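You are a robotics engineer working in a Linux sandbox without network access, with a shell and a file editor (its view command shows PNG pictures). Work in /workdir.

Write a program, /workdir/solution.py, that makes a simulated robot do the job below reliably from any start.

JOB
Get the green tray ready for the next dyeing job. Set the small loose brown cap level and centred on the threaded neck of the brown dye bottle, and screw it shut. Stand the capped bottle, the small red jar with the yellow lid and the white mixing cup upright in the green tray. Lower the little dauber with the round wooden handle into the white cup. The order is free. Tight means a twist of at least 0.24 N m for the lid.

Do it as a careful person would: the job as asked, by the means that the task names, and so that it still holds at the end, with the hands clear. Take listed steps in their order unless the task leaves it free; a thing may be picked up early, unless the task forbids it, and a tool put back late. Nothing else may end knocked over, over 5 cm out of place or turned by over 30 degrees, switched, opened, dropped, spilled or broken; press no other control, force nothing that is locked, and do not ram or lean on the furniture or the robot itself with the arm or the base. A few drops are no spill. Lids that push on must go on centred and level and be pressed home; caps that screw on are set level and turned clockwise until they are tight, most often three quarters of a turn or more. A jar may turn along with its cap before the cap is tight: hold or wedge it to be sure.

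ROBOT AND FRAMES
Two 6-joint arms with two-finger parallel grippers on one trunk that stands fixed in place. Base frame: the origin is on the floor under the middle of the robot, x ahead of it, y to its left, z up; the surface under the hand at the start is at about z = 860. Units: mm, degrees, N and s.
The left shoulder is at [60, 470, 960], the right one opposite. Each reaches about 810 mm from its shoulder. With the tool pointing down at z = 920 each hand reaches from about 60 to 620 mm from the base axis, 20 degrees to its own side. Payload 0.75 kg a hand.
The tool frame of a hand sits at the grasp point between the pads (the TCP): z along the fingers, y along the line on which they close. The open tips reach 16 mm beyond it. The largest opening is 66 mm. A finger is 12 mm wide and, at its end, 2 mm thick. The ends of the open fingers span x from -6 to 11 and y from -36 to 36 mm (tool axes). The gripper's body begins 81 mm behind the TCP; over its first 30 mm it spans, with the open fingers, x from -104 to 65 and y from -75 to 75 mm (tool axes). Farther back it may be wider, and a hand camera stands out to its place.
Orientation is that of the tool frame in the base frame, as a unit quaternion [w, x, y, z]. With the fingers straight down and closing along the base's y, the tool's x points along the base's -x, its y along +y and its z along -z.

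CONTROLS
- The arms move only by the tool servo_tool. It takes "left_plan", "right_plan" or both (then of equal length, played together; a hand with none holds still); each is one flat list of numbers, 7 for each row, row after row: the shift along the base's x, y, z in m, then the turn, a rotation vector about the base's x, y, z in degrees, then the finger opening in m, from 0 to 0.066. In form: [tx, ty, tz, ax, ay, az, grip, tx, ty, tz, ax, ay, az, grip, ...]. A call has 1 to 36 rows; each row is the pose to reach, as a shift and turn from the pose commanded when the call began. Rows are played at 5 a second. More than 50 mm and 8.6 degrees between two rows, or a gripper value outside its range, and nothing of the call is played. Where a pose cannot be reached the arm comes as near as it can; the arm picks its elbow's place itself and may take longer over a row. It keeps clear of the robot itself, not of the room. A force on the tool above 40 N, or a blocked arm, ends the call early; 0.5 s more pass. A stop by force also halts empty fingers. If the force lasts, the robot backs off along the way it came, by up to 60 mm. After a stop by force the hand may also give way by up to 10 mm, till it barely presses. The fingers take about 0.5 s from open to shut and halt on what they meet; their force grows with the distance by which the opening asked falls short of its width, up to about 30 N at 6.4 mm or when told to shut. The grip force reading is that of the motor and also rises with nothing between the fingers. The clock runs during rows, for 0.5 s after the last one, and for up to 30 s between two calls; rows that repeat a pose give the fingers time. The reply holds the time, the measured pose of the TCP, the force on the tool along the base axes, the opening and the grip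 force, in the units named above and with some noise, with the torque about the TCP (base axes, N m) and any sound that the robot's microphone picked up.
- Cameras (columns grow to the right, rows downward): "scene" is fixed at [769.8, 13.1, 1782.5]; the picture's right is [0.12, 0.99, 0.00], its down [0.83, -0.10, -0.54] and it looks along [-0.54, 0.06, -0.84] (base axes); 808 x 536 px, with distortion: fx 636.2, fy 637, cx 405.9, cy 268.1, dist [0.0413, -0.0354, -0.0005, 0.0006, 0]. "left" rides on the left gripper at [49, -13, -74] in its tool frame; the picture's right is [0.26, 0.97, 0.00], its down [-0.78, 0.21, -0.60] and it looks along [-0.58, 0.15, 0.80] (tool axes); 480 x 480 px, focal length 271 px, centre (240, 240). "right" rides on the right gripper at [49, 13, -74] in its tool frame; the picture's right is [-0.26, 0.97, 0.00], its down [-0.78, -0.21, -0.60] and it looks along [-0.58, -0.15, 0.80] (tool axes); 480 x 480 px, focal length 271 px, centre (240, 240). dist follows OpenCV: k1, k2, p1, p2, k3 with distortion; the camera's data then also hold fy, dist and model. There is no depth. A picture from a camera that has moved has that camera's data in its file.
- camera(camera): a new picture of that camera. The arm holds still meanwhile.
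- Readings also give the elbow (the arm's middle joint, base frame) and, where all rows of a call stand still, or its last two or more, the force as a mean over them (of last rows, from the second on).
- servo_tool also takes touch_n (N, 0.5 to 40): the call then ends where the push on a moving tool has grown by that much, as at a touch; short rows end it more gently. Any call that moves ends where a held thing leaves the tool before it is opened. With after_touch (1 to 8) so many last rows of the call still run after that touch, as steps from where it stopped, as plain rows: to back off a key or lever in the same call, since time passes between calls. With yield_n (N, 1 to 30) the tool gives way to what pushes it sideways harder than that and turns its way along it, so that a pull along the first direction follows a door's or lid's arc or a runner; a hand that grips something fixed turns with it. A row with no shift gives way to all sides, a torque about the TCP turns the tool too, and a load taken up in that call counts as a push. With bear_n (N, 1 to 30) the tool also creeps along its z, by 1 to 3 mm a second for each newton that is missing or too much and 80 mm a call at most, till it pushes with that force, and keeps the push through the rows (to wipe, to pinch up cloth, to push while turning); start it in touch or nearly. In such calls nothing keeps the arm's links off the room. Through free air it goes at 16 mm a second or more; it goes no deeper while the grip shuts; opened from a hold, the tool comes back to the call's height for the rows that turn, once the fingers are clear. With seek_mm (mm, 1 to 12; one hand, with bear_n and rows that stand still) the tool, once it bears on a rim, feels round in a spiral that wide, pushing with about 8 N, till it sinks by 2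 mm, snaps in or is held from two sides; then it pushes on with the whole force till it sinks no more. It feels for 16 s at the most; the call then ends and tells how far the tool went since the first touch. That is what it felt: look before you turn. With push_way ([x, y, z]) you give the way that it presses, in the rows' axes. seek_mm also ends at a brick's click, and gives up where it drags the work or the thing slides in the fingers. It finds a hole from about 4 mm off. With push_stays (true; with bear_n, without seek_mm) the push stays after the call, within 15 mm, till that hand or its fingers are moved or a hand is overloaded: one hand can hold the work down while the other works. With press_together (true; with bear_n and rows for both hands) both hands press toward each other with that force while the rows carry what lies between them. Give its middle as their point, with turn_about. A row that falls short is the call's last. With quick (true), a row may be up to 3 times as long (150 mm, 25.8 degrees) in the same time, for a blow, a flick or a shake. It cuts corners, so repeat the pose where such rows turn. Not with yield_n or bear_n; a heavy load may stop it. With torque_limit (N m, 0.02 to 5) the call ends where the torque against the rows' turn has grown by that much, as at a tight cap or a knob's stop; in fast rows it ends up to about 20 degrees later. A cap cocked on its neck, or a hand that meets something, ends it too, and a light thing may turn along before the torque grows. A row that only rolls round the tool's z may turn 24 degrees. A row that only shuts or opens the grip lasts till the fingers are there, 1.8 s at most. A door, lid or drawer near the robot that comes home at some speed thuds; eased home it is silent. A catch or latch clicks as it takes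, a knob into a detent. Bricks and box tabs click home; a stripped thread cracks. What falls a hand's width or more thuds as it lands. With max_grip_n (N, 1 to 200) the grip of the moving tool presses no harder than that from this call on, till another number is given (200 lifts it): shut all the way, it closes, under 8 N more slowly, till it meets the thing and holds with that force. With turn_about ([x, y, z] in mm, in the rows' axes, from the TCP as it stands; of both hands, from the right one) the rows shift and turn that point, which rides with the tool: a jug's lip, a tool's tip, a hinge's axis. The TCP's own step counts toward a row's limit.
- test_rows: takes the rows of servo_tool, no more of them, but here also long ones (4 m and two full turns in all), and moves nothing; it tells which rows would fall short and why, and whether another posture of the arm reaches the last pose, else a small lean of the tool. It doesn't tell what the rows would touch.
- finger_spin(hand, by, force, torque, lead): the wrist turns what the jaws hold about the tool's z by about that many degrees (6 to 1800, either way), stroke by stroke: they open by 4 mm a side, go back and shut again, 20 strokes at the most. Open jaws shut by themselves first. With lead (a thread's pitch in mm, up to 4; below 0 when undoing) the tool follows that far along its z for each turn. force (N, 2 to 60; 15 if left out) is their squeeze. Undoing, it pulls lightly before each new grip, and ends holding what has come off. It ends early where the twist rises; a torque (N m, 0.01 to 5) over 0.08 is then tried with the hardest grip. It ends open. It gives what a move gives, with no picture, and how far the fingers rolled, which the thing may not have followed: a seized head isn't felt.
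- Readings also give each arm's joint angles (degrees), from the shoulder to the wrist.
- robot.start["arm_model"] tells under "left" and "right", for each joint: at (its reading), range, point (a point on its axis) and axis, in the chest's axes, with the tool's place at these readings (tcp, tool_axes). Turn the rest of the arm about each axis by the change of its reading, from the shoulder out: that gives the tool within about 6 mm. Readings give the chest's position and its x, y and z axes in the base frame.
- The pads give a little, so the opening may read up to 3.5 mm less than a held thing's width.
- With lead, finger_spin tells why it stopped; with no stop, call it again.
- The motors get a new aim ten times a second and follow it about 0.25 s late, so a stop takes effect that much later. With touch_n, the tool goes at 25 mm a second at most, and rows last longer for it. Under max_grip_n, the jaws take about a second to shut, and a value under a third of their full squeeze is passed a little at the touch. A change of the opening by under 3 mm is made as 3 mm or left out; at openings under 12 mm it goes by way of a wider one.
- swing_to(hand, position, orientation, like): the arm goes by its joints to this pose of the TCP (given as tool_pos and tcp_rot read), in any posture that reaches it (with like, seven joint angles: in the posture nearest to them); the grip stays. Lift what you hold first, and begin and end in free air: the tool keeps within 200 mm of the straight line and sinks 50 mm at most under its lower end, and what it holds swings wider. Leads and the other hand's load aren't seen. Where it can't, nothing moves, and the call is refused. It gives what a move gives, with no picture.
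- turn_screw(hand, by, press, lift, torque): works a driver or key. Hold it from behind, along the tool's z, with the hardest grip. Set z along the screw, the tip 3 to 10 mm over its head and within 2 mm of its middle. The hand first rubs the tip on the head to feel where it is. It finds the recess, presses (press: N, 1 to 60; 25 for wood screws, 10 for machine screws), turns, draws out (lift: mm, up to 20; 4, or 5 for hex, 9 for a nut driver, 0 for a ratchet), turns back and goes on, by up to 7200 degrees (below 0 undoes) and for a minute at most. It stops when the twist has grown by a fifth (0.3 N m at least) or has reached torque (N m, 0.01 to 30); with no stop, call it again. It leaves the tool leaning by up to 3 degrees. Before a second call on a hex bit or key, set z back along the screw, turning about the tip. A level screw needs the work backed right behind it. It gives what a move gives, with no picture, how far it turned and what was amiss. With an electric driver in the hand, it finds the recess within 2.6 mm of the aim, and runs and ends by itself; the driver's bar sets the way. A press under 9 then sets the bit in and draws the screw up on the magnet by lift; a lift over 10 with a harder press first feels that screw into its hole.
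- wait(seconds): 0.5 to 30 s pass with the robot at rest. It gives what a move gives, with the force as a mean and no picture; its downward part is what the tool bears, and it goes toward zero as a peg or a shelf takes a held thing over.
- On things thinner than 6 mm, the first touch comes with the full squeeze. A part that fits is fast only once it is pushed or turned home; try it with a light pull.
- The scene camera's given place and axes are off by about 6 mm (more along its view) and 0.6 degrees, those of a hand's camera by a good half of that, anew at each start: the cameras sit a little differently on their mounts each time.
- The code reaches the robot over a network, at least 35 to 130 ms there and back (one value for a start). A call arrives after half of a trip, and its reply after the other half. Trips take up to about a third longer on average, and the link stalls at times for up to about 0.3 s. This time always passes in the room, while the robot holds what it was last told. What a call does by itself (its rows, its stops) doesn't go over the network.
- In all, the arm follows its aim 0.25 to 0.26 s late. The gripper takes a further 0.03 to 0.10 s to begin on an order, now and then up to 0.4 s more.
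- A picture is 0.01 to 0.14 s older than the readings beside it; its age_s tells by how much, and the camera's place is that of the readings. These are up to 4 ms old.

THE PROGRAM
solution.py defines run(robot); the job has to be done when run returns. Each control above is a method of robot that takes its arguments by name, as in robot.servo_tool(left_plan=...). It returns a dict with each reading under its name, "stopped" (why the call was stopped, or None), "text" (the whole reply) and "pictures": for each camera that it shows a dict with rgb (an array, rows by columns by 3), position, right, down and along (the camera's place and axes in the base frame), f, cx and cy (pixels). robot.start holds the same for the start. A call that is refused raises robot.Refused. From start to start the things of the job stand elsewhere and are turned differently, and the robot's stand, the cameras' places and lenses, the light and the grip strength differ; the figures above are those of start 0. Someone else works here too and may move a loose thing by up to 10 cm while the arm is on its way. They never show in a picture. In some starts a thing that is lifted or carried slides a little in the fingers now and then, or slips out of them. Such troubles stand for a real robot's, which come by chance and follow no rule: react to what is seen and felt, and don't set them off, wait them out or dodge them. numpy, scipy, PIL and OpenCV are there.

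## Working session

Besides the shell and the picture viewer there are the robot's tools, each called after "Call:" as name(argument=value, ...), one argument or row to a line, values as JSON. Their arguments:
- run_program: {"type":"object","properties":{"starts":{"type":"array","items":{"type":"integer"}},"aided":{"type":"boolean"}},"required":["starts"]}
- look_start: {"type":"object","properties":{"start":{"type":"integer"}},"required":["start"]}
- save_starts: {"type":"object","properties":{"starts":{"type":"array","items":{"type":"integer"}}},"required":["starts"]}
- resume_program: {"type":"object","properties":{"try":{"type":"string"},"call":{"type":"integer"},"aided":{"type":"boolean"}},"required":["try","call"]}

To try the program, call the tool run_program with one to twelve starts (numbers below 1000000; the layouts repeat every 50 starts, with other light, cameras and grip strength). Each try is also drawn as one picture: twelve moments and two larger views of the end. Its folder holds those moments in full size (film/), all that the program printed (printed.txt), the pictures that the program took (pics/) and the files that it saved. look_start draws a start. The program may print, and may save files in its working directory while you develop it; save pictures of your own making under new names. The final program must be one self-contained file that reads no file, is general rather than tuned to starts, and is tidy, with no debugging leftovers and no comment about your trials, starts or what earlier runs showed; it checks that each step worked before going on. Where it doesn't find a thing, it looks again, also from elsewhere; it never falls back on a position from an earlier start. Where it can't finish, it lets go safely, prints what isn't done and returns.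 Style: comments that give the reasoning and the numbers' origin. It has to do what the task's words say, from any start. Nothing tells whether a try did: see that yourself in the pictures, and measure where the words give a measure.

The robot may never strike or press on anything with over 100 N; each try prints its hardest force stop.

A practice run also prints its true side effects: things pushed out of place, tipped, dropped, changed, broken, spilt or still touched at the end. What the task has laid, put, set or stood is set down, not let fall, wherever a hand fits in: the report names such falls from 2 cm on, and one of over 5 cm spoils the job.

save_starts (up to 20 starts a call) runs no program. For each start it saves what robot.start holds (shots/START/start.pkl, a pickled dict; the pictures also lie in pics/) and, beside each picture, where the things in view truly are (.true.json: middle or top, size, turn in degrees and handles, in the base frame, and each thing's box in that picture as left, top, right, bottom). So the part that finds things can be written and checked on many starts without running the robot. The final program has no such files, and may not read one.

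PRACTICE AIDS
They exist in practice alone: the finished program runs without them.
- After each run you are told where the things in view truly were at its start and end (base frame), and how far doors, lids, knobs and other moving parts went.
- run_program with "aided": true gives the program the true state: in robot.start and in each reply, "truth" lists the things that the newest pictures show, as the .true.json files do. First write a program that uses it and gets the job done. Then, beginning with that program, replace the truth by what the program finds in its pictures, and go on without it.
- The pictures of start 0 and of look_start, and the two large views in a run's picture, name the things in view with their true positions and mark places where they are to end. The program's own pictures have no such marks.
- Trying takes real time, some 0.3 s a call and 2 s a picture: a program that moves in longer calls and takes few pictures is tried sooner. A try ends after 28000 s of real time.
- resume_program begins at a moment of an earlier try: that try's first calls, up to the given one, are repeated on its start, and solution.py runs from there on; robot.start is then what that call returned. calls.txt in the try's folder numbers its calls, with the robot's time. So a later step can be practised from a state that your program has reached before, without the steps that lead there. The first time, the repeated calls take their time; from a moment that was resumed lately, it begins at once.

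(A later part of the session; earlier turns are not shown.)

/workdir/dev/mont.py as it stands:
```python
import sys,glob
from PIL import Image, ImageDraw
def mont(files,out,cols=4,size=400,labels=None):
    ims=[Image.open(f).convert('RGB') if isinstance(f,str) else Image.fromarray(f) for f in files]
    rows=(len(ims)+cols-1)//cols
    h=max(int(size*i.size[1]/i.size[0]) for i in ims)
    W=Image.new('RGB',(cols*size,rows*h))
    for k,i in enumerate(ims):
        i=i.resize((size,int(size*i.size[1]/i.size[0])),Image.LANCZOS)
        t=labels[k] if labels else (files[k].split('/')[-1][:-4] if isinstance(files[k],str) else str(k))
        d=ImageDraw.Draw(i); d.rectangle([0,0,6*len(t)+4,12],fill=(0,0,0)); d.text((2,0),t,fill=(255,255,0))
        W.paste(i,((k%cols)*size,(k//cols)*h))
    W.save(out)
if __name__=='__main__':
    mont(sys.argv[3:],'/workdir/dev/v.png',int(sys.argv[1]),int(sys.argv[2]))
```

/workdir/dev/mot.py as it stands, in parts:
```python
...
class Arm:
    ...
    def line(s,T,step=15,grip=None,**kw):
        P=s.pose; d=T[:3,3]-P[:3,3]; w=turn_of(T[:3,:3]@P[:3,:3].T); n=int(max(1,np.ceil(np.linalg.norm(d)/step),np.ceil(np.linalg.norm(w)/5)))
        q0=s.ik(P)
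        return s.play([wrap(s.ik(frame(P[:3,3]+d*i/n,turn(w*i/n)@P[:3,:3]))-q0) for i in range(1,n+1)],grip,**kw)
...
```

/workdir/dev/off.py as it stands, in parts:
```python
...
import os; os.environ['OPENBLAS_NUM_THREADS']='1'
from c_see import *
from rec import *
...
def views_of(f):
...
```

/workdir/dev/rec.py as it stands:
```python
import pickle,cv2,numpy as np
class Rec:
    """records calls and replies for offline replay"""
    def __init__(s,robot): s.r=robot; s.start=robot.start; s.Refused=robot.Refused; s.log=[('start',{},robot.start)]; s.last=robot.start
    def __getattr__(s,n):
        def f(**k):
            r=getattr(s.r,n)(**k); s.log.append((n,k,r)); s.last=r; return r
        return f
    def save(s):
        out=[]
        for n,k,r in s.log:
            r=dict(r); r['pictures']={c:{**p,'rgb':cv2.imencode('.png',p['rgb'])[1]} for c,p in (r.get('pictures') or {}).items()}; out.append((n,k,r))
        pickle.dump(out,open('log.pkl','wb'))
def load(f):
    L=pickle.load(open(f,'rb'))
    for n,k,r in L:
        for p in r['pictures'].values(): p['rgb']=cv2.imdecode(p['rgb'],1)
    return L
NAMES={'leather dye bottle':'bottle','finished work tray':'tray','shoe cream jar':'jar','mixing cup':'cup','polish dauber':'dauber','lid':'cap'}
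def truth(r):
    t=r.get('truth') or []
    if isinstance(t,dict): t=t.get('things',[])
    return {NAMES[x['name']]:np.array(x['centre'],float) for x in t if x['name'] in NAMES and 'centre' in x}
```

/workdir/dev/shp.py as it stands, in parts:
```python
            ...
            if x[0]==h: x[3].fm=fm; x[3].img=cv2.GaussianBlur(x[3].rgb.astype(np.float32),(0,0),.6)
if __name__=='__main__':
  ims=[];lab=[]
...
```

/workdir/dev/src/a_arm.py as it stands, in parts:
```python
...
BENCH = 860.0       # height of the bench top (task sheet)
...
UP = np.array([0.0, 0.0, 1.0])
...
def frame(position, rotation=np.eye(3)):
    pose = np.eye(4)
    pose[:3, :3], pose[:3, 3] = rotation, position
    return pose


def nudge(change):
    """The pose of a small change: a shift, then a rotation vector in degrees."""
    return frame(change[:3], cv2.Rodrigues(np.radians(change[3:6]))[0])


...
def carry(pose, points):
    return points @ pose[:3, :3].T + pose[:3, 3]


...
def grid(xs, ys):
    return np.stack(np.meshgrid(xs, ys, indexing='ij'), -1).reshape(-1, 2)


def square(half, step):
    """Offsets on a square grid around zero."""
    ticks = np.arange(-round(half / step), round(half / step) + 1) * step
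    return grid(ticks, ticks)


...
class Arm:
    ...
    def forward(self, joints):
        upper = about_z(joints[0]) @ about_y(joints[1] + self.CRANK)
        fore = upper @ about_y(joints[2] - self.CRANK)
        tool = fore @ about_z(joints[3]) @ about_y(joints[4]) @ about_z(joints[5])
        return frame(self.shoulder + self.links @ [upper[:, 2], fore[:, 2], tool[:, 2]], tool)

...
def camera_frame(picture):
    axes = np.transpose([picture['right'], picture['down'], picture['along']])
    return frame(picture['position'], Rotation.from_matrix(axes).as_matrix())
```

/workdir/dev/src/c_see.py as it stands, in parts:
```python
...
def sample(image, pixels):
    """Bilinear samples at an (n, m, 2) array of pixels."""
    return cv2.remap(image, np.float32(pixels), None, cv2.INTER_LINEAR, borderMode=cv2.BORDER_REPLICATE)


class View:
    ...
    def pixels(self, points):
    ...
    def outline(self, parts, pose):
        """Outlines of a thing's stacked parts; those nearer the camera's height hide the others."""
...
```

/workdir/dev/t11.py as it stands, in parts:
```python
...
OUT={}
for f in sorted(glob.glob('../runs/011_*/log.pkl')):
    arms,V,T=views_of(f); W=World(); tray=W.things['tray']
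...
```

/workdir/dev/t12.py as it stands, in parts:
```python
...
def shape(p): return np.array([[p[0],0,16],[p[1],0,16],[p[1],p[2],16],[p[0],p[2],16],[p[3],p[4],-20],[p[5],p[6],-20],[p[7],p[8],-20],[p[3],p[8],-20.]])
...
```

View /workdir/dev/v.png

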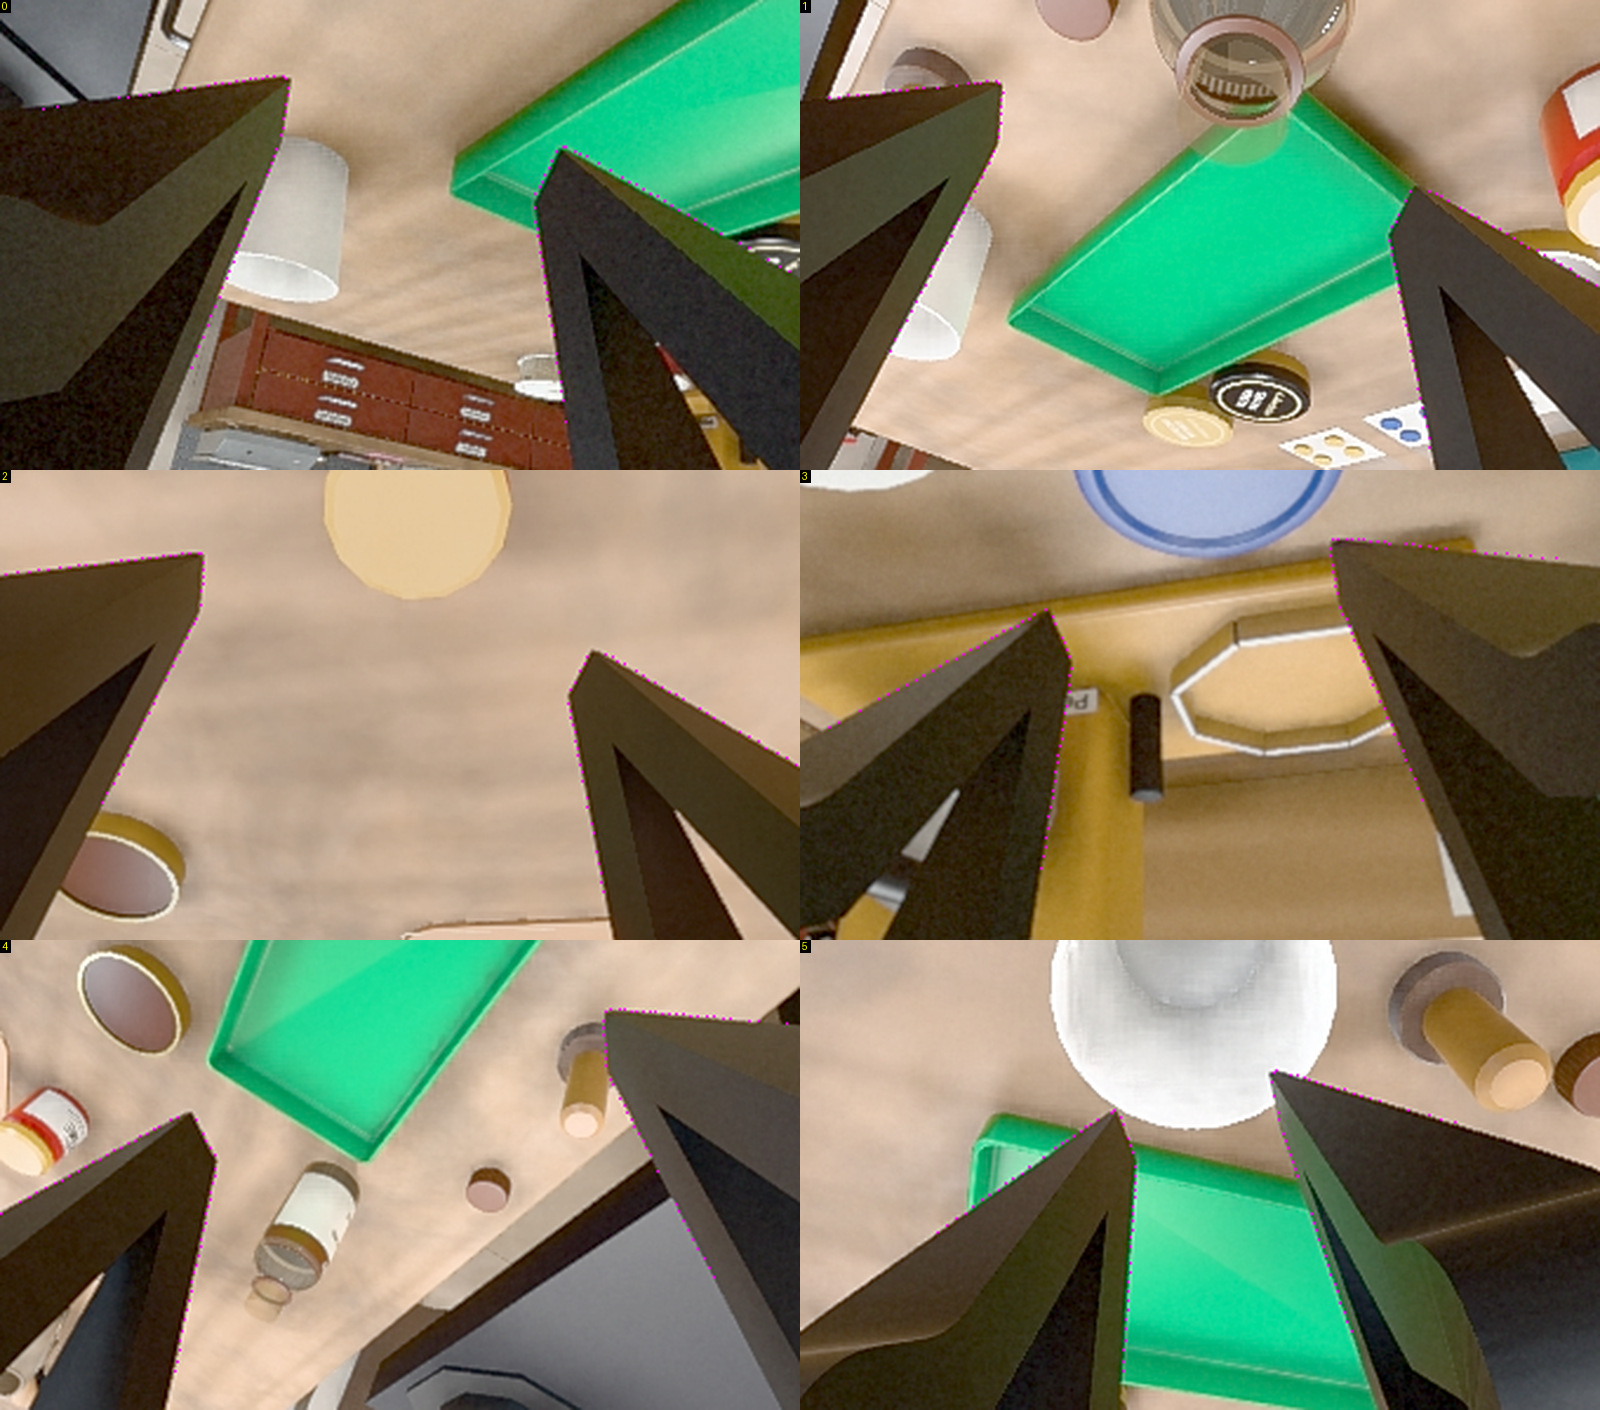

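```bash
cd /workdir/dev; cat > t13.py <<'E'
from off import *
import pickle
OUT=pickle.load(open('cal2.pkl','rb')); C={}; B=[]
G=np.c_[grid(np.arange(300,640,15),np.arange(-400,450,15)),np.full(23*57,860)]
def rel(v):
    u=v.pixels(G)[None]; ok=(sample(np.float32(v.clear),u)[0]>.9)&((G-v.camera[:3,3])@v.camera[:3,2]>50); c=sample(np.float32(v.rgb),u)[0][ok]
    c=c[(c[:,0]>c[:,1])&(c[:,1]>c[:,2])&(c[:,0]>90)]
    if len(c)<20: return None
    b=np.median(c,0); B.append(b); l=np.log((np.float32(v.rgb)+10)/(b+10)); return np.float32(l@np.array([[1/3,1/3,1/3],[1,-1,0],[0,1,-1]]).T)
for f,(st,V,T) in OUT.items():
    for v in V:
        F=rel(v)
        if F is None: continue
        for n in v.seen:
            if n=='tray': continue
            P,nn,k=v.outline(SHAPES[n],frame([*T[n][:2],860])); u=v.pixels(P); d=3*v.focal[0]/norm(P[0]-v.camera[:3,3]); ok=sample(np.float32(v.open),(u-d*nn)[None])[0]>.9
            a=sample(F,(u-d*nn)[None])[0]; b=sample(F,(u+d*nn)[None])[0]
            for i,(_,c) in enumerate(SHAPES[n]):
                if c: C.setdefault(c,[]).append(a[ok&(k==i)])
            if n in('cap','cup'): C.setdefault('outside',[]).append(b[ok])
print(np.percentile(B,[0,10,50,90,100],axis=0))
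ims=[]
for c,L in C.items():
    X=np.vstack(L); X=X[np.random.default_rng(0).permutation(len(X))[:2500]]; im=np.full((300,600,3),255,np.uint8)
    for g in np.arange(-2,2.1,.5):
        y=int(100-g*100); cv2.line(im,(0,y),(600,y),(200,200,200) if g else (90,90,90))
        for o in(0,300): x=int(o+100+g*100); (o<=x<o+300) and cv2.line(im,(x,0),(x,300),(200,200,200) if g else (90,90,90))
    for l,a,b in X:
        col=tuple(float(x) for x in np.clip(np.exp(l+np.array([2*a+b,-a+b,-a-2*b])/3)*[200,160,125]*.8,0,255))
        cv2.circle(im,(int(100+a*100),int(100-l*100)),1,col,-1); cv2.circle(im,(int(400+b*100),int(100-l*100)),1,col,-1)
    ims.append(im); print(c,np.percentile(X,[10,50,90],axis=0).T.round(2).tolist().__repr__()[:0],np.array2string(np.percentile(X,[10,50,90],axis=0).T.ravel(),precision=2))
mont(ims,'v.png',3,540,list(C))
E
python3 t13.py
```

```text
[[ 150.2  117.4   89.8]
 [ 165.3  130.9  101.7]
 [ 180.7  145.0  115.0]
 [ 199.8  159.9  129.3]
 [ 224.3  182.0  147.1]]
white  [-0.07  0.36  0.53 -0.21 -0.19 -0.10 -0.21 -0.18 -0.10]
outside  [-1.11 -0.12  0.12 -0.03  0.00  0.16 -0.05  0.00  0.29]
red  [-1.30 -0.42  0.15 -0.13  0.29  0.97 -0.15 -0.03  0.61]
yellow  [-0.47  0.13  0.36 -0.09  0.03  0.14 -0.03  0.28  1.01]
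grey  [-1.10 -0.70 -0.44 -0.04  0.04  0.14 -0.12 -0.04  0.10]
wood  [-0.97 -0.50  0.14  0.07  0.18  0.25  0.11  0.49  0.83]
brown  [-1.70 -1.49 -0.87  0.26  0.40  0.47  0.22  0.71  0.90]
plum  [-0.48 -0.30 -0.01  0.02  0.16  0.23 -0.15 -0.05  0.03]
dye  [-1.13 -0.79  0.15 -0.10  0.06  0.10 -0.07  0.21  0.34]
label  [-0.37  0.18  0.31 -0.14 -0.09  0.04 -0.12 -0.08  0.12]
band  [-1.15 -0.53 -0.18 -0.05  0.06  0.34 -0.01  0.12  0.70]
```

View /workdir/dev/v.png

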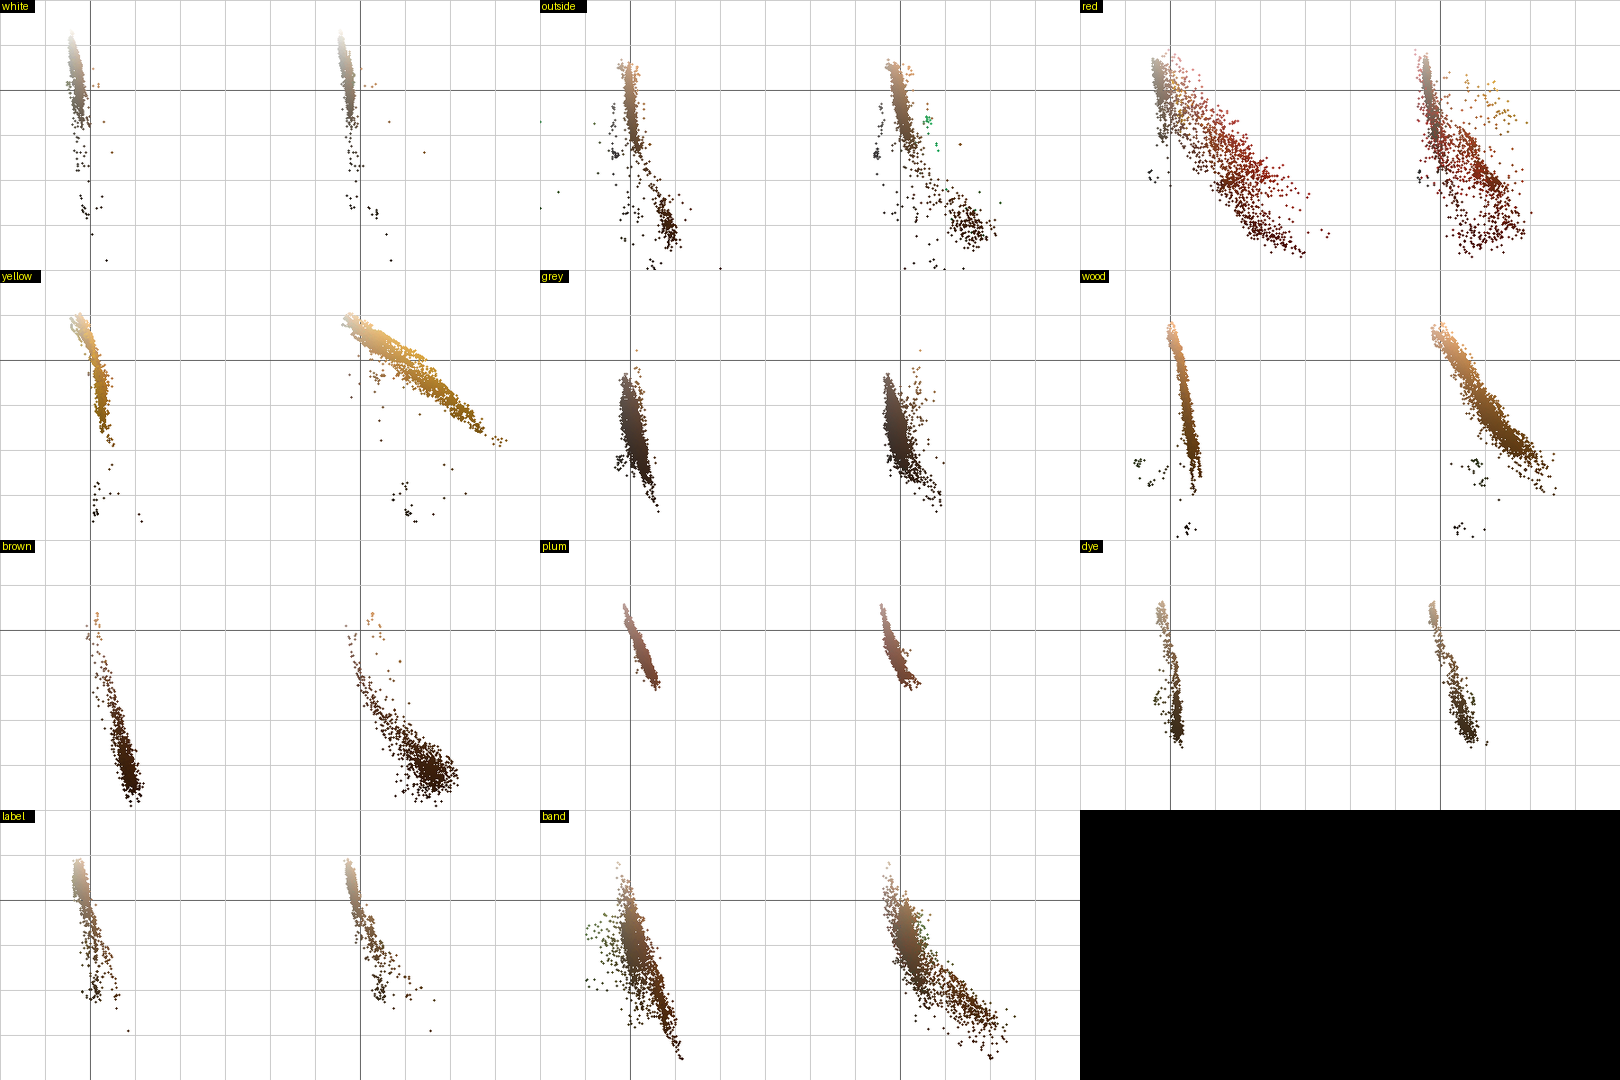

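```bash
cd /workdir/dev; cat > src/b_shape.py <<'E'
from a_arm import *
# ------------------------------------------------------- shapes and colours

def lathe(*rings):
    """Points on rings of (radius, height) around the z axis."""
    turn = np.linspace(0, 2 * np.pi, 40, endpoint=False)
    return np.vstack([np.c_[r * np.cos(turn), r * np.sin(turn), np.full(40, z)] for r, z in rings])


def rounded_box(*rings):
    """Points on rectangles of (half width, half length, height) with 6 mm corners."""
    corner = lathe((6, 0))
    return np.vstack([corner + np.sign(corner + 1e-9) * [a - 6, b - 6, 0] + z * UP for a, b, z in rings])


def fingers(opening, corners):
    """Both fingers in the tool frame, from one's corners (y counted from its pad)."""
    return [(corners + [0, opening / 2, 0]) * [1, side, 1] for side in (-1, 1)]


# All sizes are measured in the cameras' pictures. A finger is a wedge: its last
# 36 mm serve to calibrate the camera, and its whole bulk hides part of the room.
FINGER_END = np.array([[-1.3, 0, 16], [8.8, 0, 16], [8.8, 1.7, 16], [-1.3, 1.7, 16],
                       [-13.7, 3.4, -20], [14, 2, -20], [15.9, 18, -20], [-13.7, 18, -20]])
FINGER_BULK = np.array([[-3, -1, 17], [10, -1, 17], [10, 3, 17], [-3, 3, 17],
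                        [-30, 5, -62], [22, 3, -62], [26, 40, -62], [-30, 40, -62.0]])

# A thing is a stack of convex parts, each with the colours it may show. Parts
# without colours are lines on clear glass: they hide nothing.
SHAPES = {
    'tray': [(rounded_box((61.2, 126.5, 0), (64.8, 129.2, 25)), ('green',))],
    'cup': [(lathe((27.8, 0), (36, 75)), ('white',))],
    'jar': [(lathe((23.8, 0), (25.8, 4), (25.8, 43), (24.2, 49.3)), ('red', 'paper')),
            (lathe((25.2, 49.3), (25.2, 56.3), (21.6, 60)), ('yellow',))],
    'dauber': [(lathe((18.3, 0), (18.3, 16.3)), ('felt',)),
               (lathe((10.8, 16.3), (10.8, 66.3), (7.2, 70)), ('beech',))],
    'cap': [(lathe((14.9, 0), (14.9, 15.5)), ('brown',)), (lathe((14.7, 15.6)), ('plum',))],
    'bottle': [(lathe((24.3, 2), (24.3, 18.4)), ('dye',)),
               (lathe((26.3, 18.4), (26.3, 71.6)), ('paper', 'dye')),
               (lathe((26.3, 71.6), (26.3, 85.2)), ('brown', 'dye', 'glass')),
               (lathe((14.9, 111.2), (14.9, 112)), ()), (lathe((12.4, 112.8)), ())],
}

# Colours are taken relative to the bench's wood, which cancels exposure and
# cast: log brightness, log red/green, log green/blue. Each material lies near a
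# line from its lit to its shaded colour; the last entry is the scatter about it.
COLOURS = {
    'bench': ((0.25, -0.02, -0.04), (-0.6, 0.06, 0.1), (0.15, 0.035, 0.045)),
    'white': ((0.6, -0.22, -0.22), (-0.4, -0.12, -0.1), (0.15, 0.05, 0.05)),
    'paper': ((0.45, -0.15, -0.14), (-0.4, -0.07, -0.05), (0.15, 0.04, 0.045)),
    'red': ((-0.1, 0.4, 0.0), (-1.7, 1.3, 0.6), (0.3, 0.18, 0.25)),
    'yellow': ((0.5, -0.12, -0.08), (-0.8, 0.17, 1.35), (0.13, 0.06, 0.12)),
    'felt': ((-0.4, -0.02, -0.1), (-1.4, 0.17, 0.08), (0.15, 0.06, 0.07)),
    'beech': ((0.3, 0.03, 0.02), (-1.2, 0.27, 0.95), (0.15, 0.045, 0.1)),
    'brown': ((-0.8, 0.26, 0.25), (-1.8, 0.48, 0.9), (0.2, 0.07, 0.16)),
    'plum': ((0.2, -0.03, -0.19), (-0.9, 0.4, 0.13), (0.15, 0.05, 0.06)),
    'dye': ((-0.6, 0.04, 0.12), (-1.5, 0.08, 0.35), (0.2, 0.06, 0.1)),
    'glass': ((-0.3, -0.03, -0.02), (-1.0, 0.02, 0.1), (0.15, 0.05, 0.07)),
}
E
cat > src/c_see.py <<'E'
from b_shape import *
# ----------------------------------------------------------------- pictures

def sample(image, pixels):
    """Bilinear samples at an (n, 2) or (n, m, 2) array of pixels."""
    if pixels.size == 0:
        return np.zeros(pixels.shape[:-1] + image.shape[2:])
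    values = cv2.remap(image, np.float32(pixels if pixels.ndim == 3 else pixels[None]), None,
                       cv2.INTER_LINEAR, borderMode=cv2.BORDER_REPLICATE)
    return values if pixels.ndim == 3 else values[0]


def at_height(places, z):
    return np.c_[places, np.full(len(places), z)]


class View:
    """One picture, with the readings that say where it was taken."""

    def __init__(self, picture, arm=None):
        self.arm, self.name = arm, arm.side if arm else 'scene'
        self.given = camera_frame(picture)
        self.focal = np.array([picture['f'], picture.get('fy', picture['f'])])
        self.centre = np.array([picture['cx'], picture['cy']]) - 0.5   # to pixel indices
        self.dist = picture.get('dist')
        if arm:
            self.joints, self.width = arm.joints, arm.width
            self.bent = inv(arm.forward(arm.joints)) @ self.given @ inv(arm.camera)
        self.place(np.zeros(18))
        self.rgb = np.float32(picture['rgb'])
        # Blur mixes light, not grey levels: edges lie true only with the gamma undone.
        self.light = cv2.GaussianBlur(255 * (self.rgb / 255) ** 2.2, (0, 0), 0.6)
        red, green, blue = cv2.split(self.rgb)
        self.tints = {'green': np.float32((green > 1.2 * red + 10) & (green > 1.15 * blue))}
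        self.colour = None
        self.inner = np.pad(np.ones(np.subtract(red.shape, 8), np.float32), 4)
        self.clear = self.inner

    def place(self, errors):
        """Sets where tool and camera truly are, from the errors of mount, joints and this shot."""
        self.shot = errors[12:].copy()
        if self.arm:
            self.tool = self.arm.forward(self.joints + errors[6:12]) @ self.bent @ nudge(self.shot)
            self.camera = self.tool @ self.arm.camera @ nudge(errors)
        else:
            self.camera = self.given @ nudge(errors) @ nudge(self.shot)

    def mask_fingers(self):
        self.clear = self.inner.copy()
        for corners in fingers(self.width, FINGER_BULK) if self.arm else []:
            self.blank(carry(self.tool, corners))

    def blank(self, points):
        cv2.fillConvexPoly(self.clear, cv2.convexHull(np.int32(self.pixels(points))), 0)

    def depth(self, points):
        return (points - self.camera[:3, 3]) @ self.camera[:3, 2]

    def pixels(self, points):
        seen = (points - self.camera[:3, 3]) @ self.camera[:3, :3]
        flat = np.clip(seen[..., :2] / np.maximum(seen[..., 2:], 1.0), -20, 20)
        if self.dist is not None:
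            k1, k2, p1, p2, _ = self.dist
            spread = np.minimum(np.sum(flat * flat, -1, keepdims=True), 1.0)
            skew = np.array([p2, p1])
            flat = flat * (1 + spread * (k1 + spread * k2) + 2 * (flat @ skew)[..., None]) + spread * skew
        return flat * self.focal + self.centre

    def take_colours(self, otherwise):
        """Relates all colours to the wood in view (or to the given one) and returns that."""
        pixels = self.pixels(at_height(grid(np.arange(300, 640, 12), np.arange(-450, 450, 12)), BENCH))
        wood = sample(self.rgb, pixels)[sample(self.clear, pixels) > 0.9]
        wood = wood[(wood[:, 0] > wood[:, 1]) & (wood[:, 1] > wood[:, 2]) & (wood[:, 0] > 90)]
        wood = np.median(wood, 0) if len(wood) > 40 else otherwise
        logs = np.log((cv2.GaussianBlur(self.rgb, (0, 0), 0.7) + 10) / np.float32(wood + 10))
        self.colour = cv2.transform(logs, np.array([[1 / 3, 1 / 3, 1 / 3], [1, -1, 0], [0, 1, -1]]))
        return wood

    def likeness(self, name):
        lit, shaded, scatter = np.float32(COLOURS[name])
        way, off = (shaded - lit) / scatter, (self.colour - lit) / scatter
        off -= np.clip(off @ way / (way @ way), 0, 1)[..., None] * way
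        return np.exp(-0.25 * np.einsum('ijk,ijk->ij', off, off))

    def tint(self, *names):
        """For each pixel, 0 to 1: is it one of these materials rather than bench or anything else?"""
        if 'bench' not in self.tints:
            self.tints['bench'] = self.likeness('bench')
        for name in set(names) - set(self.tints):
            likeness = self.likeness(name)
            self.tints[name] = likeness / (likeness + self.tints['bench'] + 0.05)
        if names not in self.tints:
            self.tints[names] = np.max([self.tints[name] for name in names], 0)
        return self.tints[names]

    def hull(self, points):
        """The outline of a convex part: evenly spread points on it and their outward normals."""
        pixels = self.pixels(points)
        corners = cv2.convexHull(np.float32(pixels), returnPoints=False)[:, 0]
        after = np.roll(corners, -1)
        sides = pixels[after] - pixels[corners]
        lengths = norm(sides, axis=1) + 1e-9
        ends = np.cumsum(lengths)
        along = np.linspace(0, ends[-1], int(np.clip(ends[-1] / 2.5, 12, 200)), endpoint=False)
        k = np.searchsorted(ends, along, 'right')
        back = ((ends[k] - along) / lengths[k])[:, None]
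        samples = points[corners[k]] * back + points[after[k]] * (1 - back)
        return samples, sides[k, ::-1] * [1, -1] / lengths[k, None]

    def outside(self, points, hulls):
        """Which points are clear of all these outlines, by more than the blur?"""
        pixels, clear = self.pixels(points), np.ones(len(points), bool)
        for rim, normals in hulls:
            clear &= (pixels @ normals.T - np.sum(self.pixels(rim) * normals, 1)).max(1) > 1.5
        return clear

    def outline(self, parts, pose):
        """A thing's edges (points, normals) and, part by part, points on its coloured faces.

        Of stacked parts, those nearer to the camera's height hide the others.
        """
        height = carry(inv(pose), self.camera[:3, 3])[2]
        hulls, edges, faces = [], [], []
        for corners, colours in sorted(parts, key=lambda part: abs(part[0][:, 2].mean() - height)):
            corners = carry(pose, corners)
            rim, normals = self.hull(corners)
            shown = self.outside(rim, hulls)
            edges.append((rim[shown], normals[shown]))
            if colours:
                few = rim[::len(rim) // 12]
                face = np.vstack([few + share * (corners.mean(0) - few) for share in (0.15, 0.35, 0.6)])
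                faces.append((face[self.outside(face, hulls)], colours))
                hulls.append((rim, normals))
        return *map(np.vstack, zip(*edges)), faces

    def colour_score(self, parts, pose, shifts):
        """For each shift: how much better the thing's colours fill its outline than surround it.

        Also returns the share of it that is in the clear.
        """
        def mean_tint(points, colours):
            pixels = self.pixels(points + shifts[:, None])
            clear = sample(self.clear, pixels)
            return np.sum(sample(self.tint(*colours), pixels) * clear, 1), clear.sum(1)
        faces = self.outline(parts, pose)[2]
        total = weight = seen = 0
        for points, colours in faces:
            tint, count = mean_tint(points, colours)
            # Once a few points of a part show, it counts as much as any other part.
            total, weight, seen = total + tint / (count + 2), weight + count / (count + 2), seen + count
        rim = self.hull(carry(pose, np.vstack([corners for corners, colours in parts if colours])))[0]
        rim = rim[::len(rim) // 12]
        away = rim - rim.mean(0)
        tint, count = mean_tint(rim + 8 * away / norm(away, axis=1)[:, None],
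                                sorted({name for _, colours in faces for name in colours}))
        return total / (weight + 1e-6) - 0.7 * tint / (count + 1), seen / sum(len(p) for p, _ in faces)

    def edge_score(self, points, normals, shifts):
        """For each shift: how much more the picture changes across these edges than along them."""
        pixels = self.pixels(points + shifts[:, None])

        def change(way):
            step = norm(sample(self.rgb, pixels + way) - sample(self.rgb, pixels - way), axis=2)
            return step / (step + 15)   # 15 grey levels, well over the grain, count as half an edge
        return np.mean(change(normals) - change(normals[:, ::-1] * [1, -1]), 1)

    def edges(self, pixels, normals, reach, green):
        """The best edge within reach of each pixel, along its normal, and whether there is one."""
        steps = np.arange(-reach - 1, reach + 1.1, 0.5)
        line = pixels[:, None] + steps[:, None] * normals[:, None]
        if green:
            # Only where the green ends, not at the rim's highlights.
            colour = sample(self.rgb, line) @ [-1, 1, 0]
            within, beyond = (sample(self.tint('green'), line[:, 1:-1] + k * normals[:, None]) for k in (-2.5, 2.5))
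            slope = (colour[:, :-2] - colour[:, 2:]) * within * (1 - beyond)
        else:
            colour = sample(self.light, line)
            slope = norm(colour[:, :-2] - colour[:, 2:], axis=2)
        best = np.argmax(slope[:, 1:-1] * np.exp(-0.5 * (steps[2:-2] / reach) ** 2), 1)
        before, peak, behind = (slope[np.arange(len(best)), best + k] for k in range(3))
        offset = steps[2:-2][best] + 0.25 * (before - behind) / np.minimum(before + behind - 2 * peak, -1e-6)
        return pixels + offset[:, None] * normals, (peak >= np.maximum(before, behind)) & (peak > 5)
E
cat > src/d_world.py <<'E'
from c_see import *
from collections import namedtuple
# ------------------------------------------------------ the model of the room

# A thing seen in a view: shift from where it was expected, score, share of it in the clear.
Sighting = namedtuple('Sighting', 'view thing shift score share')


class Thing:
    def __init__(self, name, slot):
        self.name, self.slot, self.parts = name, slot, SHAPES.get(name)
        self.known = False      # its place on the bench is known
        self.held = False       # its place counts in the tool's frame

    @property
    def corners(self):
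        return np.vstack([corners for corners, _ in self.parts])


class World:
    """What is known of the cameras' errors and the things' places, with its uncertainty."""

    # One standard deviation of each error. Mounts: task sheet. Joints, and what
    # differs from one shot to the next: measured with the hand cameras.
    HAND = [3.5] * 3 + [0.4] * 3 + [1.0, 0.6, 0.6, 3.0, 1.5, 4.0]
    SCENE = [7, 7, 12] + [0.7] * 3 + [0.01] * 6
    SHOT = np.array([0.6] * 3 + [0.08] * 3)

    def __init__(self):
        self.slots = {name: np.arange(12) + 12 * k for k, name in enumerate(('left', 'right', 'scene'))}
        names = [*SHAPES, 'left fingers', 'right fingers']
        things = [Thing(name, np.arange(6) + 36 + 6 * k) for k, name in enumerate(names)]
        self.things = {thing.name: thing for thing in things[:-2]}
        self.fingers = dict(zip(('left', 'right'), things[-2:]))
        for thing in self.fingers.values():
            thing.held = True
        spread = np.r_[self.HAND, self.HAND, self.SCENE, np.full(6 * len(things), 0.25)]
        self.state, self.covariance = np.zeros(len(spread)), np.diag(spread ** 2)
        self.prior = self.state.copy()   # the state before the pictures now being fitted

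    def place(self, thing):
        """The middle of its foot."""
        return self.state[thing.slot[:3]]

    def put(self, thing, place, spread=10.0, yaw=0.0):
        """Forgets where a thing was and stands it upright here, give or take spread."""
        self.assume(thing, [*place, 0, 0, yaw], [spread, spread, 0, 0, 0, spread / 2 * (thing.name == 'tray')])
        thing.known, thing.held = True, False

    def assume(self, thing, values, spread):
        self.state[thing.slot] = self.prior[thing.slot] = values
        self.covariance[thing.slot] = self.covariance[:, thing.slot] = 0
        self.covariance[thing.slot, thing.slot] = np.maximum(spread, 0.01) ** 2

    def pose(self, view, thing, values):
        return view.tool @ nudge(values) if thing.held else nudge(values)

    def screens(self, view, thing, place):
        """Outlines of the other things that stand between the camera and this place."""
        hulls = []
        for other in self.things.values():
            there = self.place(other)
            if other is thing or not other.known or other.name == 'tray' or view.depth(there) < 30:
                continue
            nearer = norm((there - view.camera[:3, 3])[:2]) < norm((place - view.camera[:3, 3])[:2])
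            if thing.name == 'tray' or nearer and norm((there - place)[:2]) > 25:
                hulls.append(view.hull(other.corners + there))
        return hulls

    def sight(self, view, thing, values=None, half=7.0):
        """Looks for a thing within half mm of where it is expected."""
        values = self.state[thing.slot] if values is None else values
        pose = nudge(values)
        unseen = Sighting(view, thing, np.zeros(6), 0.0, 0.0)
        if view.depth(carry(pose, thing.corners)).min() < 30:
            return unseen
        points, normals, _ = view.outline(thing.parts, pose)
        shown = view.outside(points, self.screens(view, thing, values[:3]))
        shown &= sample(view.clear, view.pixels(points)) > 0.9
        if shown.mean() < 0.4:
            return unseen
        pixel = norm(values[:3] - view.camera[:3, 3]) / view.focal[0]   # in mm
        shifts = at_height(square(half, max(0.8 * pixel, half / 12)), 0)
        edges = view.edge_score(points[shown], normals[shown], shifts)
        colours = view.colour_score(thing.parts, pose, shifts)[0]
        scores = np.sqrt(np.maximum(edges, 0) * np.maximum(colours, 0))
        best = np.argmax(scores)
        self.last = edges[best], colours[best]
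        return Sighting(view, thing, np.r_[shifts[best], 0, 0, 0], scores[best], shown.mean())

    def floor(self, place):
        """The height things stand at here: the tray's floor is 3 mm thick."""
        tray = self.things['tray']
        inside = tray.known and np.all(abs(carry(inv(nudge(self.state[tray.slot])), np.r_[place[:2], BENCH]))[:2] < [57, 122])
        return BENCH + 3 * inside

    def search(self, views, thing, middle, half):
        """Candidate places within half (x, y) of the middle, best first, with their scores.

        Colour alone picks a few places on a coarse grid; edges then decide.
        """
        is_tray = thing.name == 'tray'
        step, yaws = (14, np.arange(-90, 90, 10)) if is_tray else (6, [0])
        tile = at_height(square(7 * step, step), 0)
        counts = np.ceil(np.array(half) / (15 * step) - 0.5).astype(int)
        places, scores = [], []
        for centre in middle[:2] + 15 * step * grid(*[np.arange(-n, n + 1) for n in counts]):
            near = [view for view in views if view.depth(np.r_[centre, BENCH + 130]) > 20
                    and np.all(abs(view.pixels(np.r_[centre, BENCH + 30]) - view.centre) < view.centre + 150)]
            for yaw in yaws if near else []:
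                pose = nudge([*centre, BENCH, 0, 0, yaw])
                score, share = np.transpose([view.colour_score(thing.parts, pose, tile) for view in near], (1, 0, 2))
                places.append(tile @ np.eye(3, 6) + [*centre, BENCH, 0, 0, yaw])
                scores.append(np.sum(score * share ** 2, 0) / (np.sum(share ** 2, 0) + 0.5))
        if not places:
            return []
        places, scores, found = np.vstack(places), np.concatenate(scores), []
        for _ in range(5):
            values = places[np.argmax(scores)].copy()
            scores[norm(places[:, :2] - values[:2], axis=1) < 25] = -1
            values[2] = BENCH if is_tray else self.floor(values)
            sightings = [self.sight(view, thing, values, 10) for view in views]
            score, share = np.transpose([(s.score, s.share) for s in sightings])
            values += np.average([s.shift for s in sightings], 0, score * share + 1e-9)
            found.append((score @ share / max(share.sum(), 0.7), values))
        return sorted(found, key=lambda candidate: -candidate[0])

    def match(self, view, thing, values, reach):
        """Pairs outline points, in the thing's own frame, with edges in the picture."""
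        pose = self.pose(view, thing, values)
        if thing.parts:
            points, normals, _ = view.outline(thing.parts, pose)
            wanted, mask = view.outside(points, self.screens(view, thing, pose[:3, 3])), view.clear
        else:
            points, normals = map(np.vstack, zip(*[view.hull(carry(pose, corners))
                                                   for corners in fingers(view.width, FINGER_END)]))
            wanted, mask = carry(inv(pose), points)[:, 2] > -19, view.inner
        found, good = view.edges(view.pixels(points), normals, reach, thing.name == 'tray')
        good &= wanted & (sample(mask, found) > 0.9)
        return carry(inv(pose), points[good]), normals[good], found[good]

    def fit(self, sightings, reaches, final=True):
        """Fits all errors and places to the edges of the things sighted (Gauss-Newton).

        Edges are sought within each reach (pixels) in turn. Unless final, the
        same pictures may be fitted again with more sightings.
        """
        views = list(dict.fromkeys(sighting.view for sighting in sightings))
        size = len(self.state)
        slots = {view: np.r_[self.slots[view.name], size + 6 * k + np.arange(6)] for k, view in enumerate(views)}
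        start = np.r_[self.prior, np.zeros(6 * len(views))]
        state = np.concatenate([self.state] + [view.shot for view in views])
        known = np.diag(np.r_[np.zeros(size), np.tile(self.SHOT ** -2, len(views))])
        known[:size, :size] = inv(self.covariance)
        for turn, reach in enumerate(reaches):
            matches = []
            for view, thing, shift, *_ in sightings:
                view.place(state[slots[view]])
                matches.append((view, thing, *self.match(view, thing, state[thing.slot] + shift * (turn == 0), reach)))
            for step in range(3):
                normal, pull = known.copy(), known @ (start - state)
                for view, thing, points, normals, found in matches:
                    def miss(values):
                        view.place(values[:18])
                        pixels = view.pixels(carry(self.pose(view, thing, values[18:]), points))
                        return np.sum((pixels - found) * normals, 1)
                    used = np.r_[slots[view], thing.slot]
                    now = miss(state[used])
                    slopes = np.array([miss(state[used] + change) - now for change in 0.01 * np.eye(24)]) / 0.01
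                    # Stray edges lose their weight, except while the shifts are still being taken up.
                    stray = 0.3 * reach * (10 if turn == step == 0 else 1)
                    weight = 1 / (1 + (now / stray) ** 2) / (0.75 * reach) ** 2
                    normal[np.ix_(used, used)] += slopes * weight @ slopes.T
                    pull[used] -= slopes * weight @ now
                state += np.linalg.solve(normal, pull)
        self.state = state[:size]
        if final:
            self.prior, self.covariance = self.state.copy(), inv(normal)[:size, :size]
        for view in views:
            view.place(state[slots[view]])
        self.matches = matches
E
sed -i 's/from c_see import/from d_world import/' off.py
cat > t14.py <<'E'
from off import *
np.set_printoptions(precision=2)
N=('jar','cup','bottle','dauber','cap'); ST={}
def survey(V,T,verbose=True):
    W=World(); tray=W.things['tray']; t0=time.time()
    S=[v for v in V if v.name=='scene' or v.tool[2,3]>1060]
    c=W.search(S[:1],tray,np.array([430,0]),(200,450)) if S[0].take_colours(np.array([180,145,115])) is not None else 0
    W.put(tray,c[0][1][:3],20,c[0][1][5]); t1=time.time()
    sg=[]
    for v in S:
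        v.mask_fingers(); v.take_colours(np.array([180,145,115])); sh=at_height(square(60,5),0)
        s,share=v.colour_score(tray.parts,nudge(W.state[tray.slot]),sh)
        P,n,_=v.outline(tray.parts,nudge(W.state[tray.slot])); u=v.pixels(P+sh[:,None]); s=(sample(v.tint('green'),u-5*n)-sample(v.tint('green'),u+5*n)).mean(1)
        if s.max()>.15: sg.append(Sighting(v,tray,np.r_[sh[s.argmax()],0,0,0],1,1))
    W.fit(sg,(12,6,3),False)
    sg=[s._replace(shift=np.zeros(6)) for s in sg]+[Sighting(v,W.fingers[v.name],np.zeros(6),1,1) for v in S if v.arm]
    W.fit(sg,(10,6,3,2),False); t2=time.time()
    for v in S: v.mask_fingers()
    out=''
    for n in N:
        c=W.search(S,W.things[n],np.array([430,0]),(260,560)); W.put(W.things[n],c[0][1][:3]); 
        out+=' %s %.2f/%.2f e%.0f'%(n,c[0][0],c[1][0],norm(c[0][1][:2]-T[n][:2]))
    t3=time.time()
    sg+=[s for n in N for v in S for s in[W.sight(v,W.things[n])] if s.score>.3]
    W.fit(sg,(3,2,1.5)); t4=time.time()
    if verbose: print(out,'t',np.diff([t0,t1,t2,t3,t4]).round(1),'\n   err',np.concatenate([W.place(W.things[n])[:2]-T[n][:2] for n in('tray',)+N]).round(1),'yaw %.2f'%W.state[tray.slot[5]])
    return W,S
if __name__=='__main__':
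  for f in sorted(glob.glob('../runs/011_*/log.pkl')):
    arms,V,T=views_of(f); print(f.split('/')[2],end=''); W,S=survey(V,T)
    for v in V:
        if v not in S: v.place(np.r_[W.state[W.slots[v.name]],np.zeros(6)]); v.mask_fingers(); v.take_colours(np.array([180,145,115]))
        for n in N:
            if '69' in f and n=='dauber': continue
            s=W.sight(v,W.things[n])
            if s.share>0: ST.setdefault(n,[]).append((s.score,s.share,*W.last,f.split('/')[2][9:],V.index(v)))
  for n in N:
    L=sorted(ST[n]); print(n,len(L),np.percentile([x[0] for x in L],[5,25,50,90]),*['(%.2f sh%.2f e%.2f c%.2f %s/%d)'%x for x in L[:5]])
E
time python3 t14.py
```

```text
011_start1 jar 0.54/0.27 e6 cup 0.62/0.34 e2 bottle 0.45/0.21 e6 dauber 0.51/0.15 e4 cap 0.56/0.22 e4 t [ 0.40  1.00  7.30  1.10] 
   err [ 4.60 -1.20  8.20 -3.40  3.10  0.80  7.80 -1.00  5.60  0.30  6.20 -0.60] yaw -0.55
011_start4 jar 0.51/0.30 e2 cup 0.62/0.29 e1 bottle 0.44/0.23 e1 dauber 0.51/0.17 e0 cap 0.57/0.19 e1 t [ 0.40  1.10  7.70  1.50] 
   err [ 1.00 -1.20  2.00 -2.10  1.60 -0.90  1.80 -1.80  1.80 -1.10  1.90 -1.60] yaw 0.01
011_start5 jar 0.47/0.30 e0 cup 0.63/0.37 e3 bottle 0.47/0.17 e2 dauber 0.52/0.12 e4 cap 0.58/0.17 e3 t [ 0.40  1.10  7.00  1.20] 
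   err [ 3.50 -3.60  3.00 -4.60  3.90 -3.70  3.20 -4.30  3.50 -4.20  3.60 -4.30] yaw 0.18
011_start66 jar 0.53/0.27 e3 cup 0.61/0.37 e6 bottle 0.46/0.24 e3 dauber 0.49/0.12 e5 cap 0.59/0.19 e4 t [ 0.40  1.00  6.90  1.30] 
   err [-2.80 -4.40  0.00 -5.40 -4.50 -3.80  0.10 -3.70 -2.60 -3.10 -1.20 -3.30] yaw -0.48
011_start67 jar 0.48/0.31 e4 cup 0.64/0.35 e4 bottle 0.46/0.17 e3 dauber 0.51/0.16 e3 cap 0.59/0.22 e3 t [ 0.40  1.10  8.40  1.40] 
   err [-0.20 -2.90  0.60 -3.10 -0.00 -2.00  0.20 -3.10  0.40 -2.50  0.50 -3.00] yaw -0.02
011_start69 jar 0.52/0.29 e3 cup 0.60/0.33 e5 bottle 0.45/0.24 e3 dauber 0.38/0.25 e4 cap 0.58/0.19 e4 t [ 0.40  1.10  7.40  1.30] 
   err [-2.20 -1.60 -1.40 -2.00 -2.00 -1.20 -1.30 -2.30 -1.90 -1.90 -1.50 -2.00] yaw -0.01
011_start8 jar 0.53/0.29 e8 cup 0.60/0.26 e3 bottle 0.46/0.19 e7 dauber 0.52/0.16 e4 cap 0.60/0.24 e5 t [ 0.50  1.10  7.30  1.40] 
   err [-1.80  4.30 -4.40  5.00 -0.60  2.90 -4.60  3.40 -1.70  2.50 -2.20  2.40] yaw 0.64
011_start9 jar 0.40/0.30 e5 cup 0.60/0.37 e4 bottle 0.44/0.25 e4 dauber 0.52/0.15 e3 cap 0.58/0.17 e4 t [ 0.40  1.10  7.30  1.30] 
   err [ 3.60 -4.50  6.70 -4.30  2.40 -3.10  5.70 -4.40  3.50 -2.90  4.90 -3.20] yaw -0.43
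jar 69 [ 0.45  0.48  0.51  0.55] (0.37 sh0.51 e0.32 c0.43 9/13) (0.44 sh0.85 e0.32 c0.61 67/1) (0.44 sh1.00 e0.33 c0.59 4/1) (0.44 sh1.00 e0.34 c0.57 5/1) (0.45 sh0.44 e0.32 c0.64 5/16)
cup 76 [ 0.55  0.59  0.62  0.68] (0.54 sh0.42 e0.38 c0.77 4/16) (0.54 sh1.00 e0.44 c0.67 9/0) (0.54 sh0.46 e0.39 c0.75 9/4) (0.54 sh1.00 e0.33 c0.90 66/3) (0.55 sh1.00 e0.44 c0.69 4/7)
bottle 62 [ 0.38  0.40  0.44  0.49] (0.32 sh0.40 e0.26 c0.39 5/2) (0.34 sh1.00 e0.38 c0.31 67/10) (0.37 sh1.00 e0.35 c0.40 9/8) (0.38 sh1.00 e0.41 c0.35 5/10) (0.38 sh0.95 e0.36 c0.40 9/2)
dauber 73 [ 0.46  0.49  0.51  0.55] (0.45 sh1.00 e0.36 c0.55 66/2) (0.45 sh1.00 e0.32 c0.62 66/5) (0.45 sh1.00 e0.38 c0.53 9/15) (0.46 sh1.00 e0.37 c0.56 1/5) (0.46 sh1.00 e0.35 c0.59 66/4)
cap 75 [ 0.54  0.56  0.59  0.63] (0.48 sh0.65 e0.43 c0.54 67/0) (0.51 sh1.00 e0.33 c0.80 1/5) (0.54 sh0.80 e0.44 c0.65 5/12) (0.54 sh0.76 e0.42 c0.68 9/13) (0.54 sh0.67 e0.39 c0.74 4/3)
real	1m28.293s
user	1m27.111s
sys	0m0.636s
```

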